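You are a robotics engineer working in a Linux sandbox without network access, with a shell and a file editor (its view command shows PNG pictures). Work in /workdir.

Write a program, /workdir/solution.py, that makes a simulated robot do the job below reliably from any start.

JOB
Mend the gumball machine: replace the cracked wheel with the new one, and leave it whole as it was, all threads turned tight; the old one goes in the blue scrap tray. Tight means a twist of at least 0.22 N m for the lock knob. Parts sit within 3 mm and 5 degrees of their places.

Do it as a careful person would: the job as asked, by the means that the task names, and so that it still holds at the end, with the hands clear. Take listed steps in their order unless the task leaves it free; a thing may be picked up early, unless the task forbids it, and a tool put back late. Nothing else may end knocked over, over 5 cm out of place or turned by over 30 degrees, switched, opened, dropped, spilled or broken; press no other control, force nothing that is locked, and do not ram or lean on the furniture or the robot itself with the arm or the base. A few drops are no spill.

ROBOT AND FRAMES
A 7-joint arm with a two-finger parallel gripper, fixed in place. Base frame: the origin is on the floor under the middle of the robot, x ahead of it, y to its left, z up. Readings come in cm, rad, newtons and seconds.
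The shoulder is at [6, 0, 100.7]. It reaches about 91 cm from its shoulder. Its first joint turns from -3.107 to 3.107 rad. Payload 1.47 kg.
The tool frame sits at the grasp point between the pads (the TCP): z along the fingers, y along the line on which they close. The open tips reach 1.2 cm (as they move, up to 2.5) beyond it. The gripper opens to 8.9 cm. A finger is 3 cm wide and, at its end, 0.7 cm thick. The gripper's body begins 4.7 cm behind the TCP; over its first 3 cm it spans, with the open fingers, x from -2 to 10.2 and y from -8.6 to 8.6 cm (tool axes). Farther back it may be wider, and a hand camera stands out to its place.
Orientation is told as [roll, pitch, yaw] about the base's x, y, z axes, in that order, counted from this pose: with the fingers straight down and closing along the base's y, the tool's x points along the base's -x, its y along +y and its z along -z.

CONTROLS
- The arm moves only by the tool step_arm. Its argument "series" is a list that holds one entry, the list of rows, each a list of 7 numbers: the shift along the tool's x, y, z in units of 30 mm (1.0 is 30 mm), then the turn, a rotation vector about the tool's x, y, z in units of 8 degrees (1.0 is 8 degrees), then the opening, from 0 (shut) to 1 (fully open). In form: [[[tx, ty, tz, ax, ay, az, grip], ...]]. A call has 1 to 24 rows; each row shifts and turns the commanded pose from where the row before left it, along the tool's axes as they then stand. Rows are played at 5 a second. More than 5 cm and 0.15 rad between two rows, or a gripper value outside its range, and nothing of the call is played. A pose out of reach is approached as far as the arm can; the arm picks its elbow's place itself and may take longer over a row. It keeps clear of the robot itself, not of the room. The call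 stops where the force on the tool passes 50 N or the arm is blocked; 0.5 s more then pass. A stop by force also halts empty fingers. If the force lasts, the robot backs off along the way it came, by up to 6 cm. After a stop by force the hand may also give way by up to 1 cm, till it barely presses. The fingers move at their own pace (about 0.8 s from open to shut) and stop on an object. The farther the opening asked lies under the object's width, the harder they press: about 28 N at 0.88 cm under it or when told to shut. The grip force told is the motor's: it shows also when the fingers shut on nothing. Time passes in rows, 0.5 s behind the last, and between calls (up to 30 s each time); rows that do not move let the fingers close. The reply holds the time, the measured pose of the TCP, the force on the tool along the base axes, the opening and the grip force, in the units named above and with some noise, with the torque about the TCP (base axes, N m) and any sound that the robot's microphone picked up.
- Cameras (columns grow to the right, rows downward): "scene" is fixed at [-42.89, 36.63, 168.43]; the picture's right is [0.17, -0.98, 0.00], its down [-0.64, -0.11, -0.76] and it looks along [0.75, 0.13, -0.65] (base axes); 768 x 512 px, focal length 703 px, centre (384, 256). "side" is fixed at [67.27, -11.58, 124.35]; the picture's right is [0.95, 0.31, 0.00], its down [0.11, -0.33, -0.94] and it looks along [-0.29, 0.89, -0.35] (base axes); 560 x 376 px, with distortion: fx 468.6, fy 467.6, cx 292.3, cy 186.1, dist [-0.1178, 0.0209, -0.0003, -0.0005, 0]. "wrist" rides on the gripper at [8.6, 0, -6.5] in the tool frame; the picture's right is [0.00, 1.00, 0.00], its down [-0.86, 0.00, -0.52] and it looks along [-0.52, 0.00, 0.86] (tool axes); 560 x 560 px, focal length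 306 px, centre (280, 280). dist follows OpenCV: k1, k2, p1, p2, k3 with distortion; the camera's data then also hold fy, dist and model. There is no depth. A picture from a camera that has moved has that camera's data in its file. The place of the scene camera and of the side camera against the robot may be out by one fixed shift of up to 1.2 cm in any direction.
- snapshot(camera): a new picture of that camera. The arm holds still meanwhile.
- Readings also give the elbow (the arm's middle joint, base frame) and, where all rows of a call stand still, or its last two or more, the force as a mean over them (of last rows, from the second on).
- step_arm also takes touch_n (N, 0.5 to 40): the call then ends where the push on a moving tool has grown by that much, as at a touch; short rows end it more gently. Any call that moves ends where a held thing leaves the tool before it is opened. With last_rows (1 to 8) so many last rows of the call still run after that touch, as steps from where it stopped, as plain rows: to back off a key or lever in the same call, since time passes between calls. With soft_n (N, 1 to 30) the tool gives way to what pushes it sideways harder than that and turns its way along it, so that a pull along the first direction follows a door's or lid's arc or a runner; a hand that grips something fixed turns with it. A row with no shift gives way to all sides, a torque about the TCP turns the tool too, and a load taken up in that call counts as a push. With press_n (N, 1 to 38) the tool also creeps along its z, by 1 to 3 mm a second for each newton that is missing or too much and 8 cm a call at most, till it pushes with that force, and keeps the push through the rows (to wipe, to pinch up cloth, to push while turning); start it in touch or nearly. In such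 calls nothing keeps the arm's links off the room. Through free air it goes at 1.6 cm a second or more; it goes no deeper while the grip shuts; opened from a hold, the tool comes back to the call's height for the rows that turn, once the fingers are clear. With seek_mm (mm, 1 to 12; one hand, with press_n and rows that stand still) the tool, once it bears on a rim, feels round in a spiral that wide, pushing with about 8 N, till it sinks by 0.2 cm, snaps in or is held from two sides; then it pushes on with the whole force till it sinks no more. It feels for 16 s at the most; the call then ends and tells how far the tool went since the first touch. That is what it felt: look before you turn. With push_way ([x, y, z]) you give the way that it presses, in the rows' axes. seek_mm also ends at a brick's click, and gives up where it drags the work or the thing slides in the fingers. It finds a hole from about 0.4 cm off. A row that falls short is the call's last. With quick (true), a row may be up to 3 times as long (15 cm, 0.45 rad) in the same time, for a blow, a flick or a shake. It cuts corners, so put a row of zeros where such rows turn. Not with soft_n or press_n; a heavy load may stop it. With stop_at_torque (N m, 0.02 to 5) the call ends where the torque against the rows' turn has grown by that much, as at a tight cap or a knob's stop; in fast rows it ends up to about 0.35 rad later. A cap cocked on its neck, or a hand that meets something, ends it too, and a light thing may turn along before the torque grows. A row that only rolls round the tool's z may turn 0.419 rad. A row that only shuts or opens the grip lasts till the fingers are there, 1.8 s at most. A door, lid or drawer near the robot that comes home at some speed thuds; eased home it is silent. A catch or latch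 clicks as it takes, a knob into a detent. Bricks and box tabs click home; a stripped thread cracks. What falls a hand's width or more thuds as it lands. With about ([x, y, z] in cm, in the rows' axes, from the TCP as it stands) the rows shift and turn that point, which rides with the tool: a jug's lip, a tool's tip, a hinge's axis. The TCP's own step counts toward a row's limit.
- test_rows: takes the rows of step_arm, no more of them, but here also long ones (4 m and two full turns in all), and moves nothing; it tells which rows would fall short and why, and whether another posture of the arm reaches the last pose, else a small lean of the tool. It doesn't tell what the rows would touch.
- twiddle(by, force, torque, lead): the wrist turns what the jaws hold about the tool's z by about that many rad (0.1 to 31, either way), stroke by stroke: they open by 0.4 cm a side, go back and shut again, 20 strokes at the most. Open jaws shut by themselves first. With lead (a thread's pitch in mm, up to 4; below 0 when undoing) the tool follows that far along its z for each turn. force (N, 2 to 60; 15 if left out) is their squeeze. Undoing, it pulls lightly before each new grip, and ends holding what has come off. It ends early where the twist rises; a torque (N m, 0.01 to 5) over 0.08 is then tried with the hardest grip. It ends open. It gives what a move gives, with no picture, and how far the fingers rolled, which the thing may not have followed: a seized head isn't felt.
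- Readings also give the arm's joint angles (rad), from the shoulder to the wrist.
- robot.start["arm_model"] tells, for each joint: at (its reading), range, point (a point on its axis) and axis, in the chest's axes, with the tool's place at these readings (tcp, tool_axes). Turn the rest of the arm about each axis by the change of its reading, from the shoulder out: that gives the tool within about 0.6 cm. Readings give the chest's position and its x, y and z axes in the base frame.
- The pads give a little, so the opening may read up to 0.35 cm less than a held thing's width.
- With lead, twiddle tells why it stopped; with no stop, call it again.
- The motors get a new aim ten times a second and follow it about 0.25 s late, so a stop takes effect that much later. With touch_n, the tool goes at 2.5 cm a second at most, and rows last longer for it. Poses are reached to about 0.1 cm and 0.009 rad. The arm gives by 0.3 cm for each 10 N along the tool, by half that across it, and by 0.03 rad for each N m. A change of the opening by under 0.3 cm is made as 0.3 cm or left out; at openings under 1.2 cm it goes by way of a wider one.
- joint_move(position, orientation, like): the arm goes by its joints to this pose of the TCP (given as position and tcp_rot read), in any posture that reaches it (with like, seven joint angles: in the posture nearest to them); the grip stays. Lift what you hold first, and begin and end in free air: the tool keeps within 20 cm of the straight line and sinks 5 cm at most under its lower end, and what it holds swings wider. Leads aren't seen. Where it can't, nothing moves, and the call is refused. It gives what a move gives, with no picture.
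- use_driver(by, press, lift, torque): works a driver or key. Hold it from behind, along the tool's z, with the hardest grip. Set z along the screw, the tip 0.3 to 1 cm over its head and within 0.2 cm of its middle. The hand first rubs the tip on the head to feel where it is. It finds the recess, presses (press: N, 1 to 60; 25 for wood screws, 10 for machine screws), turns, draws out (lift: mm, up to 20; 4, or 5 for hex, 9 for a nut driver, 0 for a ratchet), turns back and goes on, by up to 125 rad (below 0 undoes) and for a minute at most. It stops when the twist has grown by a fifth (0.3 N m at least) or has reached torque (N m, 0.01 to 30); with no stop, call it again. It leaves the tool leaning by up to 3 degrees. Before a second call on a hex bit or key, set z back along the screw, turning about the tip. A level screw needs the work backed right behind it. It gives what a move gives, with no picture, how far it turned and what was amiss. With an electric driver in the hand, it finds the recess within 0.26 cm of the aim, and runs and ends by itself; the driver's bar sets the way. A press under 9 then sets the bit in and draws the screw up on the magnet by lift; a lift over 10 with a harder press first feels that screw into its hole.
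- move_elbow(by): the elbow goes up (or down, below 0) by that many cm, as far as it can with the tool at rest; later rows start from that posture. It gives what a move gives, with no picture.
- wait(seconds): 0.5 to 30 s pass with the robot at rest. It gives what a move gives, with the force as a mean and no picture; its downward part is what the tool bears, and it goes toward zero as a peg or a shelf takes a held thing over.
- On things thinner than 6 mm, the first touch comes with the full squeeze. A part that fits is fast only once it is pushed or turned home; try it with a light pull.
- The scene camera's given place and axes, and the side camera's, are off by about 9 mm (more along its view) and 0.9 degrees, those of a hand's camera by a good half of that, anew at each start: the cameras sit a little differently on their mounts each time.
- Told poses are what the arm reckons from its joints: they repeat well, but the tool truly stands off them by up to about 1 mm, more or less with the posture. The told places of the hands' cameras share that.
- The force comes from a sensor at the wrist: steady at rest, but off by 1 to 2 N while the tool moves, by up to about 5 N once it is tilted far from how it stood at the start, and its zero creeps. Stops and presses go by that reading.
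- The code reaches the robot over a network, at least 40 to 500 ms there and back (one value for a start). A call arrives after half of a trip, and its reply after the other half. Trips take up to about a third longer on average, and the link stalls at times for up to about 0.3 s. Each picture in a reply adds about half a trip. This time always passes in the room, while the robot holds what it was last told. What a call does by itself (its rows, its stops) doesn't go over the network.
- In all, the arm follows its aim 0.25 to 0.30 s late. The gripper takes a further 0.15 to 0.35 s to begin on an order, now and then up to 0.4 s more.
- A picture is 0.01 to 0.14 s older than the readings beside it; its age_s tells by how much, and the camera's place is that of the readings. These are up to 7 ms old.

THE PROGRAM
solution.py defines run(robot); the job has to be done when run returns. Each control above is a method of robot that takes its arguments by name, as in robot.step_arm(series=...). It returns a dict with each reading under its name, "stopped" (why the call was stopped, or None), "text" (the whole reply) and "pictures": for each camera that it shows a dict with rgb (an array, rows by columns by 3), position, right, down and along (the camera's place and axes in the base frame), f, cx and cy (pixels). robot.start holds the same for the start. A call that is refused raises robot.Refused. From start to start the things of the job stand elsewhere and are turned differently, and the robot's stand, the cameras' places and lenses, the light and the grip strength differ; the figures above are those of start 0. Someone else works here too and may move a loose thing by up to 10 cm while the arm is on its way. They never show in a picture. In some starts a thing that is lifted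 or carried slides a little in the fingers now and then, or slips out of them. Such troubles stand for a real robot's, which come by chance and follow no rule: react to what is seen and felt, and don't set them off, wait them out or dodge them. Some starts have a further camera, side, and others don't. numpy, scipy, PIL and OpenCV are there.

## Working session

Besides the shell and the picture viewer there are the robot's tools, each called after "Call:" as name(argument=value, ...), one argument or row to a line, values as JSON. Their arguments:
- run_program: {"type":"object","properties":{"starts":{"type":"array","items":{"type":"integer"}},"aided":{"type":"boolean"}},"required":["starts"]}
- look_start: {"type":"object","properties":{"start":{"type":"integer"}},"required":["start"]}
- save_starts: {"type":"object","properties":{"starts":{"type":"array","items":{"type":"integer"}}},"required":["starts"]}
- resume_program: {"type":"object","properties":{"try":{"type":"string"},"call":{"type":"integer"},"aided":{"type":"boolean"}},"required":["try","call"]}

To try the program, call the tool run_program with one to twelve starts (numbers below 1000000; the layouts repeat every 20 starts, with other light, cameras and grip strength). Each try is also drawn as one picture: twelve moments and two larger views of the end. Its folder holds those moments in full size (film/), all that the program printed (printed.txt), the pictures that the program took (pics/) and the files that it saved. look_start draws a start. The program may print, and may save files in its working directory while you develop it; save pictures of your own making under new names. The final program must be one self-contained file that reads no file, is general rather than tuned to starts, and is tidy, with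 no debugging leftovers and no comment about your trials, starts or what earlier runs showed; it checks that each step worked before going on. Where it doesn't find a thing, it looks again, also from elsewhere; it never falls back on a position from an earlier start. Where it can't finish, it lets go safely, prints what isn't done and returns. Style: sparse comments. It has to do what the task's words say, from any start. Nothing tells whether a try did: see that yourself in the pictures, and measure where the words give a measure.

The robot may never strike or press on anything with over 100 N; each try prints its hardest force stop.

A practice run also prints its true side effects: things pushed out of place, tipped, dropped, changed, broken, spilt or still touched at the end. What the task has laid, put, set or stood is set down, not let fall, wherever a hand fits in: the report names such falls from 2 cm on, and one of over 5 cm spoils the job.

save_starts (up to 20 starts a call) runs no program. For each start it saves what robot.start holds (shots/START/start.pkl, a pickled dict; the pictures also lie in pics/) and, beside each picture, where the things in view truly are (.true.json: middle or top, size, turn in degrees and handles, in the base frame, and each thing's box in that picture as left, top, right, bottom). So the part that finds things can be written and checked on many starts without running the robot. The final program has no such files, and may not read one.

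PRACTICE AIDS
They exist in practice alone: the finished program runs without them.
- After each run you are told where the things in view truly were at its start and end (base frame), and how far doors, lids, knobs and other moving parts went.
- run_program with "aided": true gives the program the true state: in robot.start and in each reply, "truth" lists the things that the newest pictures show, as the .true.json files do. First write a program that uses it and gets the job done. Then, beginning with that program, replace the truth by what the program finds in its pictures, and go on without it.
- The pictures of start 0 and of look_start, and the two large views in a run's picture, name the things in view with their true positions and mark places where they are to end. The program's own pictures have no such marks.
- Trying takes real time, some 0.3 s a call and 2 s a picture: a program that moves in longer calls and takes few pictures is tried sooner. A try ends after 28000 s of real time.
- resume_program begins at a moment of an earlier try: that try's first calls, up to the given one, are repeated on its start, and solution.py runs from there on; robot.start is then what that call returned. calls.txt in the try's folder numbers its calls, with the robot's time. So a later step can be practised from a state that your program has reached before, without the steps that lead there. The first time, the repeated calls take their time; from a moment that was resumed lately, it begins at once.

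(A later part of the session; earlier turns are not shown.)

```bash
cd /workdir && cat src/c_vision.py; cat dev/tail.py dev/build.sh dev/sub.py
```

```text
# ---------------------------------------------------------------- pictures

class View:
    """One picture with its camera; mount is the correction to the told place of the camera."""

    def __init__(self, picture, mount=None, hand=None, width=0.0):
        self.rgb = np.asarray(picture["rgb"])
        self.told = np.array(picture["position"], float)
        self.told_axes = np.array([picture[k] for k in ("right", "down", "along")], float)
        self.focal = float(picture["f"])
        self.centre = np.array([picture["cx"], picture["cy"]]) - 0.5
        self.hand, self.width = hand, width
        self.aim(np.zeros(6) if mount is None else mount)
        self.smooth = cv2.GaussianBlur(self.rgb.astype(np.float32), (0, 0), 0.8)
        gx, gy = (cv2.Sobel(self.smooth, cv2.CV_32F, *way) / 8 for way in ((1, 0), (0, 1)))
        xx, yy, xy = (gx * gx).mean(-1), (gy * gy).mean(-1), (gx * gy).mean(-1)
        self.steepness = np.sqrt(xx + yy)
        self.grain = max(0.5, float(np.percentile(np.r_[self.steepness[self.steepness > 0.03], 0], 35)))
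        # The cosine and sine of twice the edge's angle, weighted by how clear the edge is.
        self.edges = np.dstack([xx - yy, 2 * xy]) / (xx + yy + (2.5 * self.grain) ** 2)[..., None]

    def aim(self, mount):
        self.eye = self.told + mount[:3] @ self.told_axes
        self.axes = turn(mount[3:]) @ self.told_axes

    def project(self, points):
        q = (points - self.eye) @ self.axes.T
        return q[..., :2] / np.maximum(q[..., 2:], 1e-3) * self.focal + self.centre

    def sees(self, points):
        """Whether points are in the picture and not behind the fingers."""
        uv = self.project(points)
        rows, columns = self.rgb.shape[:2]
        ok = (uv > 3).all(-1) & (uv[..., 0] < columns - 4) & (uv[..., 1] < rows - 4)
        if self.hand is None:
            return ok
        to_hand = self.hand.inverse()
        eye = to_hand.carry(self.eye)
        way = to_hand.carry(points) - eye
        way[np.abs(way) < 1e-9] = 1e-9
        tip, half = fingertip(self.width), self.width / 2
        boxes = [((-2.5, -6, -9), (2.5, 6, -4.4))]
        for side in (-1, 1):
            for inner, outer, back, front in ((-0.08, 0.9, -2, 0.12), (-0.08, 1.3, -4.2, -0.8), (-1, 5, -9, -4.0)):
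                left, right = sorted((side * (half + inner), side * (half + outer)))
                boxes.append(((-1.65, left, tip + back), (1.65, right, tip + front)))
        for low, high in boxes:
            a, b = (low - eye) / way, (high - eye) / way
            enter, leave = np.minimum(a, b).max(-1), np.maximum(a, b).min(-1)
            ok &= ~((enter < leave) & (enter < 1) & (leave > 0))
        return ok

    def step_at(self, place):
        """What two pixels span at a place."""
        return 2 * length(place - self.eye) / self.focal

    def excess(self, channel):
        """By how much one colour outweighs the other two, from -1 to 1."""
        own, other = self.smooth[..., channel], np.delete(self.smooth, channel, -1).max(-1)
        return (own - other) / (own + other + 20)


def sample(image, uv):
    flat = np.clip(uv.reshape(-1, 2), -9, 9999).astype(np.float32)
    rows = np.pad(flat, ((0, 1024 - len(flat) % 1024), (0, 0))).reshape(-1, 1024, 2)
    out = cv2.remap(image, rows, None, cv2.INTER_LINEAR, borderMode=cv2.BORDER_REPLICATE)
    return out.reshape((-1,) + image.shape[2:])[:len(flat)].reshape(uv.shape[:-1] + image.shape[2:])


def hidden(points, eye, solids):
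    """Whether tubes round the z axis stand between points and the eye."""
    way = eye - points
    way[np.abs(way[:, 2]) < 1e-6, 2] = 1e-6
    nearest = -(points[:, :2] * way[:, :2]).sum(1) / ((way[:, :2] ** 2).sum(1) + 1e-9)
    behind = np.zeros(len(points), bool)
    for outer, inner, low, high in solids:
        a, b = (low + 0.02 - points[:, 2]) / way[:, 2], (high - 0.02 - points[:, 2]) / way[:, 2]
        a, b = np.maximum(np.minimum(a, b), 0), np.minimum(np.maximum(a, b), 1)
        radii = [length(points[:, :2] + t[:, None] * way[:, :2]) for t in (np.clip(nearest, a, b), a, b)]
        behind |= (a < b) & (radii[0] < outer - 0.04) & (np.maximum(radii[1], radii[2]) > inner)
    return behind


def outline(shape, eye, pitch):
    """Points and tangents of the edges of a shape that are visible from an eye in its frame."""
    points, tangents = [], []
    distance, facing = length(eye[:2]) + 1e-6, bearing(eye)

    def add_ring(middle, r, cosines=(-2, 2)):
        angles = np.linspace(0, 2 * np.pi, max(14, int(2 * np.pi * r / pitch)), endpoint=False)
        angles = facing + angles[(np.cos(angles) > min(cosines)) & (np.cos(angles) < max(cosines))]
        points.append(middle + r * radial(angles))
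        tangents.append(radial(angles + np.pi / 2))

    for r, z in shape.rims:
        add_ring(z * UP, r)
    if shape.holes:
        count, away, r, z = shape.holes
        for k in range(count):
            add_ring(away * radial(2 * np.pi * k / count) + z * UP, r)
    for profile in shape.profiles:
        slopes = [(r1 - r0) / (z1 - z0) for (r0, z0), (r1, z1) in zip(profile, profile[1:])]
        for (r, z), *sides in zip(profile[1:], slopes, slopes[1:]):
            add_ring(z * UP, r, [(r + slope * (eye[2] - z)) / distance for slope in sides])
        for (r0, z0), (r1, z1), slope in zip(profile, profile[1:], slopes):
            cosine = (r0 + slope * (eye[2] - z0)) / distance
            if abs(cosine) < 1:
                count = max(1, round(np.hypot(r1 - r0, z1 - z0) / pitch))
                t = (np.arange(count)[:, None] + 0.5) / count
                for out in radial(facing + np.arccos(cosine) * np.array([-1, 1])):
                    points.append((r0 + (r1 - r0) * t) * out + (z0 + (z1 - z0) * t) * UP)
                    tangents.append(np.tile(unit(slope * out + UP), (count, 1)))
    points, tangents = np.concatenate(points), np.concatenate(tangents)
    seen = ~hidden(points, eye, shape.solids)
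    return points[seen], tangents[seen]


def edges_in(view, shape, pose, pitch=0.2):
    """A posed shape's visible edge points, their pixels and normals, and a count to weigh them against."""
    points, tangents = outline(shape, pose.inverse().carry(view.eye), pitch)
    seen = view.sees(pose.carry(points))
    count = max(seen.sum(), 0.7 * len(seen))
    points, tangents = points[seen], tangents[seen]
    uv = view.project(pose.carry(points))
    along = unit(view.project(pose.carry(points + 0.01 * tangents)) - uv)
    return points, uv, along[:, ::-1] * (1, -1), count


def agreement(view, uv, normals):
    edges = sample(view.edges, uv)
    nx, ny = normals[..., 0], normals[..., 1]
    return edges[..., 0] * (nx * nx - ny * ny) + edges[..., 1] * 2 * nx * ny


def nearest_edges(view, uv, normals, reach):
    """The offset along each normal to the likeliest edge, and how far that can be trusted."""
    steps = np.arange(-reach - 1, reach + 1.01, 0.5)
    line = sample(view.smooth, uv[:, None] + steps[None, :, None] * normals[:, None])
    slope = np.sqrt(((line[:, 2:] - line[:, :-2]) ** 2).mean(-1))
    left, mid, right, steps = slope[:, :-2], slope[:, 1:-1], slope[:, 2:], steps[2:-2]
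    clear = mid ** 2 / (mid ** 2 + (3 * view.grain) ** 2) * (mid / (mid.max(1, keepdims=True) + 1e-6)) ** 0.3
    merit = np.where((mid >= left) & (mid > right), clear * np.exp(-0.5 * (steps / (0.7 * reach)) ** 2), 0)
    rows, best = np.arange(len(uv)), merit.argmax(1)
    left, mid, right = left[rows, best], mid[rows, best], right[rows, best]
    offset = steps[best] + 0.25 * np.clip((left - right) / np.minimum(left - 2 * mid + right, -1e-6), -1, 1)
    trust = np.clip(agreement(view, uv + offset[:, None] * normals, normals), 0, 1)
    return offset, trust * (merit[rows, best] > 0)


# The ways in which a fit may move a pose: each row is a likely shift and turn.
FLAT = np.diag([3, 3, 0, 0, 0, 0.5])[[0, 1, 5]]
UPRIGHT = np.diag([3, 3, 3, 0, 0, 0.5])[[0, 1, 2, 5]]
FREE = np.diag([1, 1, 1, 0.1, 0.1, 0.5])
MOUNT_SPREAD = np.array([0.5, 0.5, 0.5, 0.008, 0.008, 0.008])


def fit(views, shape, pose, freedom=FLAT, reaches=(3, 3, 2, 2, 1.5, 1.5), mount=None):
    """Pull a pose, and the camera's mount if one is given, onto the edges in some pictures."""
    own = len(freedom)
    total = np.r_[np.zeros(own), [] if mount is None else mount / MOUNT_SPREAD]
    for reach in reaches:
        normal, right = np.eye(len(total)), -total
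        for view in views:
            points, uv, normals, _ = edges_in(view, shape, pose)
            if len(points) < 8:
                continue
            offset, trust = nearest_edges(view, uv, normals, reach)
            nudged = [view.project(pose.moved(1e-4 * way).carry(points)) for way in freedom]
            if mount is not None:
                for way in np.diag(MOUNT_SPREAD):
                    view.aim(mount + 1e-4 * way)
                    nudged.append(view.project(pose.carry(points)))
            slopes = ((np.array(nudged) - uv) * normals).sum(-1) / 1e-4
            weight = 0.5 * trust / (1 + (offset / (0.4 * reach)) ** 2) ** 2
            normal += (slopes * weight) @ slopes.T
            right += slopes @ (weight * offset)
        step = np.linalg.solve(normal, right)
        pose, total = pose.moved(step[:own] @ freedom), total + step
        if mount is not None:
            mount[:] = total[own:] * MOUNT_SPREAD
            for view in views:
                view.aim(mount)
    pose.score = rate(views, shape, pose)
    return pose


def rate(views, shape, pose):
    """The share of a posed shape's visible edges that the pictures bear out."""
    good, total = 0.0, 5.0
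    for view in views:
        _, uv, normals, count = edges_in(view, shape, pose)
        total += count
        if len(uv) >= 8:
            offset, trust = nearest_edges(view, uv, normals, 2)
            good += (trust * np.exp(-0.5 * offset ** 2)).sum()
    return float(good / total)


def best_of(poses):
    return max(poses, key=lambda pose: pose.score)


def with_holes(view, shape, pose, freedom):
    """Turn a pose about its own axis till the holes match."""
    if not shape.holes:
        return pose
    holes = Shape([], [], shape.solids, shape.holes)
    turned = [Pose(pose.place, pose.axes @ turn(angle * UP))
              for angle in np.linspace(-np.pi, np.pi, 36, endpoint=False) / shape.holes[0]]
    return fit([view], shape, max(turned, key=lambda pose: rate([view], holes, pose)), freedom)


def search(view, shape, places, freedom=FLAT, axes=None, tries=4):
    """The pose that fits a shape best, starting from the likeliest of many places."""
    axes = np.eye(3) if axes is None else axes
    if not len(places):
        return Pose(np.zeros(3))
    plain, scores = shape.plain(), np.zeros(len(places))
    tiles = np.floor((places - places.min(0)) / 5) @ (1, 1e3, 1e6)
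    for tile in np.unique(tiles):
        group = np.flatnonzero(tiles == tile)
        points, _, normals, count = edges_in(view, plain, Pose(places[group].mean(0), axes), 0.4)
        if len(points) >= 8:
            uv = view.project(places[group, None] + points @ axes.T)
            scores[group] = agreement(view, uv, normals).sum(1) / (count + 5)
    poses = []
    for _ in range(tries):
        place = places[scores.argmax()]
        scores[length(places - place) < 2.5 * view.step_at(place)] = -1
        poses.append(fit([view], plain, Pose(place, axes), freedom))
    return with_holes(view, shape, best_of(poses), freedom)


def search_near(view, shape, middle, radius, rise=0.0):
    places = lattice(middle, radius, view.step_at(middle), rise)
    return search(view, shape, places, UPRIGHT if rise else FLAT)


def find_machine(view, shape, tables, step):
    """Search the whole picture, at the places where both sides of the lid would show red."""
    red = cv2.dilate((view.excess(0) > 0.2).astype(np.float32), np.ones((7, 7)))
    floor, likely = lattice(SHOULDER * (1, 1, 0), 85, step), []
    for table in tables:
        places = floor + table * UP
        for aside, height in ((2.2, 17.2), (-2.2, 17.2)):
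            marks = places + aside * view.axes[0] + height * UP
            places = places[sample(red, view.project(marks)) > 0.5]
        likely.append(places[view.sees(places + 9 * UP)])
    return search(view, shape, np.concatenate(likely), UPRIGHT if len(tables) > 1 else FLAT, tries=6)


def calibrate(views, sightings, shape, mount):
    """Find the camera's mount, and the pose of a shape, from sightings of it in several pictures."""
    marks = np.array([[4, 0, 0], [-4, 0, 0], [0, 4, RIM], [0, -4, RIM], [0, 0, ROD_TOP]], float)
    pixels = [view.project(pose.place + marks @ righting(pose.axes[:, 2])) for view, pose in zip(views, sightings)]

    def misfit(x):
        for view in views:
            view.aim(x[3:])
        misses = [(view.project(x[:3] + marks) - uv).ravel() for view, uv in zip(views, pixels)]
        return np.concatenate(misses + [x[3:] / MOUNT_SPREAD])

    x = least_squares(misfit, np.r_[sightings[-1].place, mount], loss="soft_l1", x_scale="jac").x
    misfit(x)
    mount[:] = x[3:]
    return fit(views, shape, Pose(x[:3]), UPRIGHT, (3, 3, 2, 2, 2, 1.5, 1.5, 1.5), mount)


def find_tray(view, table, near, radius):
    """The pose of a blue patch of the tray's size that lies wholly in the picture, or None."""
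    step, count = 0.25, int(radius / 0.25) + 40
    across = np.arange(-count, count + 1) * step
    cells = np.stack(np.meshgrid(near[0] + across, near[1] + across, [table]), -1)[:, :, 0]
    blue = (view.excess(2) > 0.09).astype(np.uint8)
    patches = np.zeros_like(blue)
    cv2.fillPoly(patches, cv2.findContours(blue, cv2.RETR_EXTERNAL, cv2.CHAIN_APPROX_SIMPLE)[0], 1)
    inside = sample(patches, view.project(cells + 0.3 * UP)) & sample(patches, view.project(cells + 2.0 * UP))
    trays = []
    for contour in cv2.findContours(inside, cv2.RETR_EXTERNAL, cv2.CHAIN_APPROX_SIMPLE)[0]:
        middle, size, angle = cv2.minAreaRect(contour)
        short, long = sorted(np.array(size) * step)
        tray = Pose(cells[0, 0] + np.r_[middle, 0] * step, turn(np.radians(angle) * UP))
        tray.score = cv2.contourArea(contour) * step ** 2 / (short * long + 1)
        if 9.5 < short and long < 14 and tray.score > 0.75 and view.sees(tray.place + 6 * radial(np.arange(6.0))).all():
            trays.append(tray)
    return best_of(trays) if trays else None




# ---- development logging
import pickle as _pk, functools as _ft, time as _time
np.set_printoptions(precision=2, suppress=True, linewidth=200)
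class _D: n=0; truth={}; t=0; depth=0; job=None; first={}
def _tp(name):
    t=_D.truth.get(name)
    if not t: return None
    c=np.array(t.get('centre',t.get('top')),float)
    if 'foot_top_z' in t: c[2]=t['foot_top_z'][0]
    if name=='machine body': y=np.radians(t['yaw']); c[:2]+=0.5*np.array([-np.sin(y),np.cos(y)])
    return c
_N={'lid':'globe lid','globe':'clear globe'}
def _err(name,pose):
    name=_N.get(name,name); c=_tp(name)
    if pose is None: return 'None'
    s='%s sc %.2f yaw %.0f lean %.1f'%(pose.place,pose.score,np.degrees(pose.yaw),np.degrees(pose.lean))
    return s if c is None else s+' ERR %s (true yaw %s tilt %s)'%(pose.place-c,_D.truth[name].get('yaw'),_D.truth[name].get('tilt'))
def _p(*a):
    with open('log.txt','a') as f: print('%4.0f'%_D.t,' '*_D.depth,*a,file=f)
def _tr(r):
    if r.get('truth'): _D.truth.update({t['name']:t for t in r['truth']})
_note=Arm.note
def note(s,r):
    _note(s,r); _D.t=r['time']; _tr(r)
    snd=[l for l in r['text'].split('\n') if 'sound' in l.lower() or 'heard' in l.lower()]
    if r['stopped'] or snd or np.abs(s.force).max()>4: _p('  >',r['position'],'F',r['contact_force'],'w',r['width'],(r['stopped'] or '')[:150],*snd)
Arm.note=note
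def look(s):
    s.rest(); r=s.robot.snapshot(camera='wrist'); _tr(r)
    ok,jpg=cv2.imencode('.png',np.asarray(r['pictures']['wrist']['rgb']))
    j=_D.job
    _pk.dump(dict(pictures={'wrist':{**r['pictures']['wrist'],'rgb':None}},png=jpg,pose=(s.pose.place,s.pose.axes),w=s.width,mount=s.mount.copy(),truth=r.get('truth'),
        held=j.held and (j.held.name,j.hold.place,j.hold.axes),machine=j.machine and j.machine.place),open('s%03d.pkl'%_D.n,'wb')); _p('  look s%d'%_D.n,s.pose.place,'j',np.round(s.joints,1)); _D.n+=1
    return View(r['pictures']['wrist'],s.mount,s.pose,s.width)
Arm.look=look
def _wrap(cls,name,before=None,after=None):
    f=getattr(cls,name,None)
    if f is None: return
    def g(s,*a,**k):
        if cls is Job: _D.job=s
        if before: _p(name,before(s,*a))
        _D.depth+=1
        try: r=f(s,*a,**k)
        finally: _D.depth-=1
        if after: _p(name,'->',after(s,r,*a))
        return r
    setattr(cls,name,g)
for _n in ('take','lay_aside','scrap','put_on','unscrew','thread','recover'): _wrap(Job,_n,lambda s,p,*a:p.name)
_wrap(Job,'hunt',lambda s,n,*a:n)
_wrap(Job,'tighten',lambda s:'')
_wrap(Job,'mend',lambda s:'')
_wrap(Job,'survey',None,lambda s,r:'%s mount %s'%(_err('machine body',s.machine),np.r_[s.arm.mount[:3],s.arm.mount[3:]*100]))
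_wrap(Job,'note_machine',None,lambda s,r,v:'%s %s'%(r,_err('machine body',s.machine)))
_wrap(Job,'note_part',None,lambda s,r,v,p,*a:'%s %s %s'%(r,p.name,_err(p.name,p.pose)))
_wrap(Job,'note_tray',None,lambda s,r,v:'%s %s'%(r,_err('blue scrap tray',s.tray)))
def _hold(s,r,v):
    p=s.arm.pose@s.hold; p.score=rate([v],s.held.shape,p); return 'hold %s %s'%(s.hold.place,_err(s.held.name,p))
_wrap(Job,'note_hold',None,_hold)
_wrap(Job,'see_seated',None,lambda s,r,v,p:'%s %s'%(p.name,_err(p.name,r)))
_wrap(Job,'grasp',None,lambda s,r,p:'%s w %s F %s hold %s'%(r,s.arm.width,s.arm.force,s.hold and s.hold.place))
_wrap(Job,'plan_spots',None,lambda s,r:{p.name:(v[0][:2].round(0).tolist(),round(np.degrees(v[1]))) for p,v in r.items()})
_wrap(Job,'release',lambda s:'%s F %s'%(_err(s.held.name,s.arm.pose@s.hold),s.arm.force))
_wrap(Arm,'feel_for_hole',lambda s:s.pose.place,lambda s,r:s.pose.place)

_roll=Arm.roll
def roll(s,a,w):
    _roll(s,a,w)
    if s.opening==0: _p('  roll %.2f twist %.2f'%(a,s.twist),_D.truth.get('lock knob',{}).get('yaw'),_D.truth.get('machine body',{}).get('yaw'))
Arm.roll=roll
_fin=Table.finish
def finish(s,c):
    _fin(s,c); _pk.dump((s.middle,s.bare,s.margins,s.walls,c),open('table.pkl','wb'))
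Table.finish=finish
#!/bin/bash
# build.sh [extra dev files]: no argument = final form
cd /workdir; cat src/[a-z]_*.py "$@" > solution.py; python3 -m py_compile solution.py && wc -l solution.py
def sub(f,a,b):
    f=f if '/' in f else __import__('glob').glob(f'/workdir/src/{f}_*.py')[0]
    s=open(f).read(); assert s.count(a)==1,(f,a,s.count(a)); open(f,'w').write(s.replace(a,b))
def cut(f,a,z,b):
    """replace from the start of a up to (not including) z"""
    f=f if '/' in f else __import__('glob').glob(f'/workdir/src/{f}_*.py')[0]
    s=open(f).read(); assert s.count(a)==1,(f,a,s.count(a)); i=s.index(a); j=s.index(z,i+1) if z else len(s); open(f,'w').write(s[:i]+b+s[j:])
```

```bash
cd /workdir && cat dev/k0.py dev/k6.py; ls runs; cat dev/k4.py | head -60
```

```text
# experiment helpers
def _setup(robot, machine):
    job=Job(robot); _D.job=job; job.machine=Pose(np.array(machine,float)); return job, job.arm
def _st(arm,tag=''):
    k=_D.truth.get('lock knob',{}); m=_D.truth.get('machine body',{})
    _p(tag,arm.pose.place,'F',arm.force,'T %.3f'%arm.twist,'w',arm.width,'j',np.round(arm.joints,1)[[0,2,6]],'knob',k.get('yaw'),k.get('foot_top_z',[0])[0],k.get('tilt'),'mach',m.get('yaw'),m.get('centre',[0,0])[:2],m.get('tilt'),(arm.stopped or '')[:60])
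def _note2(s,r):
    _note(s,r); _D.t=r['time']; _tr(r); _D.text=r['text']
    for l in r['text'].split('\n'):
        if 'sound' in l.lower() or 'heard' in l.lower(): _p(l)
Arm.note=_note2; Arm.roll=_roll
def _note3(s,r):
    _note2(s,r); _D.g=r['gripper_force']
Arm.note=_note3
def _st(arm,tag=''):
    k=_D.truth.get('lock knob',{}); m=_D.truth.get('machine body',{})
    _p(tag,arm.pose.place,'F',arm.force,'T %.2f'%arm.twist,'w',arm.width,_D.g,'k',k.get('yaw'),'m',m.get('yaw'),m.get('tilt') or '',(arm.stopped or '')[:70])
def _over(robot,deep=0.0):
    job=Job(robot); _D.job=job; arm=job.arm
    c=_tp('lock knob'); job.machine=Pose(c-18.4*UP)
    yaw=bearing(c-SHOULDER)-1.6
    hand=Pose(c+7*UP,hand_axes(yaw,0))
    arm.use("joint_move", position=hand.place.tolist(),orientation=Rotation.from_matrix(hand.axes @ FINGERS_DOWN).as_euler("xyz").tolist(),like=[float(bearing(c - SHOULDER)), 0.0, 0.0, 1.6, 0.0, 1.6, -1.5])
    arm.opening=4.0; arm.line(hand); arm.look(); arm.line(Pose(c+(2.8-deep)*UP,hand.axes),1.0); _st(arm,'over')
    return job,arm
def rollrows(arm,angle,swing,rest=0,**o):
    n=int(np.ceil(abs(angle)/swing-1e-6))
    arm.play([(0,0,0,0,0,np.degrees(angle)/8/n)]*n+[(0,)*6]*rest,**o); arm.aim=arm.pose
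def run(robot):
    job,arm=_setup(robot,[0,0,74]); arm.opening=4.0
    c=np.array([45.89,46.71]) if arm.pose.place[1]<50 else np.array([45.96,53.77])
    def go(hold,j):
        arm.jaws(4.0); rollrows(arm,j-arm.joints[6],0.4); arm.line(Pose(np.r_[c,92.4+hold],hand_axes(Pose(arm.pose.place,arm.pose.axes@FINGERS_DOWN).yaw,0)),0.5); arm.jaws(0.0)
    go(2.9,-0.5); rollrows(arm,-0.3,0.1)
    for k in range(4):
        if k: go(2.9,-1.0+0.2*k)
        out=[]
        for i in range(22):
            rollrows(arm,0.05,0.08); out.append('%d:%.0f'%(-45-_D.truth['lock knob']['yaw'],100*arm.twist))
        _p(*out); _st(arm)
    go(2.9,0.5); out=[]
    for i in range(30):
        rollrows(arm,-0.05,0.08); out.append('%d:%.0f'%(-45-_D.truth['lock knob']['yaw'],100*arm.twist))
    _p(*out); _st(arm)
002_start6
003_start6
004_start6
005_start6
006_start6
007_start6
008_start6
009_start6
010_start6
011_start6
012_start6
013_start6
014_start6
015_start6
016_start6
017_start6
018_start6
019_start10
020_start10
020_start19
021_start0
021_start1
021_start10
021_start11
021_start12
021_start2
021_start3
021_start4
021_start5
021_start7
021_start8
021_start9
022_start10
022_start6
023_start6
024_start10
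025_start0
025_start1
025_start10
025_start11
025_start2
025_start3
025_start4
025_start5
025_start6
025_start7
025_start8
025_start9
026_start9
027_start9
028_start9
029_start10
030_start10
def run(robot):
    job,arm=_setup(robot,[45.89,46.71,74]); arm.opening=4.0
    def go(hold,j):
        arm.jaws(4.0); rollrows(arm,j-arm.joints[6],0.4); arm.line(Pose(np.array([45.89,46.71,92.4+hold]),hand_axes(Pose(arm.pose.place,arm.pose.axes@FINGERS_DOWN).yaw,0)),0.5); arm.jaws(0.0)
    def reset():
        for _ in range(5):
            y=wrap(np.radians(_D.truth['lock knob']['yaw']+50))
            if y>-0.15: break
            go(2.9,0.5); rollrows(arm,y,0.1)
        _st(arm,'reset')
    for hold,swing,angle in ((2.9,0.07,1.6),(2.9,0.2,2.0),(2.9,0.41,2.0),(3.4,0.1,2.0),(2.4,0.1,2.0),(1.95,0.1,2.0)):
        for k in range(2):
            go(hold,-2.0)
            for i in range(2):
                rollrows(arm,angle,swing); _st(arm,' %s %s'%(hold,swing))
        reset()
```

```bash
cd /workdir && ls runs/030*/ ; cat runs/030*/log.txt | cut -c1-200 | tail -60; cat runs/030*/printed.txt | tail -50 | cut -c1-200
```

```text
calls.txt
film
film.png
log.txt
printed.txt
solution.py
  60  -15:5 -12:8 -9:7 -6:7 -3:10 0:8 3:10 5:13 8:12 8:9 8:15 9:13 11:15 13:20 16:19 18:18 21:18 23:23 25:26 28:26 31:33 33:38
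  60   [45.99 53.77 95.34] F [ 3.  -1.6  0.4] T 0.38 w 2.65 27.9 k -78.0 m -45.0  
  83  33:13 33:17 33:18 34:18 34:22 34:30 34:24 34:32 35:33 35:28 35:28 35:24 35:20 35:21 36:21 36:17 36:14 36:13 36:14 36:16 36:39 36:37
  83   [46.01 53.76 95.41] F [ 0.7 -0.7  0.3] T 0.37 w 2.69 27.6 k -81.0 m -45.0  
 107  37:19 37:26 37:27 37:28 37:32 38:40 38:30 38:27 38:24 38:23 38:19 38:18 38:15 38:13 38:11 39:16 39:21 39:37 39:41 39:25 39:26 40:23
 107   [45.92 53.74 95.22] F [ 0.4 -0.4  0.2] T 0.23 w 2.69 27.8 k -85.0 m -46.0  
 130  40:30 40:32 40:33 40:29 40:28 41:24 41:21 41:18 41:19 41:16 41:13 41:13 41:17 41:24 41:39 41:31 42:25 42:26 42:27 42:27 42:26 42:27
 130   [45.97 53.72 95.32] F [ 0.1 -0.6  0.4] T 0.27 w 2.69 27.9 k -87.0 m -46.0  
 160  42:-16 42:-20 42:-23 42:-25 41:-29 41:-32 41:-32 41:-29 40:-27 40:-22 40:-24 40:-21 40:-19 40:-13 39:-6 39:-9 39:-12 39:-17 39:-34 37:-34 34:-31 31:-24 29:-23 26:-24 23:-21 20:-15 17:-15 14:-17 
 160   [45.94 53.8  95.26] F [-2.8 -0.6  0.4] T -0.12 w 2.65 28.1 k -53.0 m -45.0  
```

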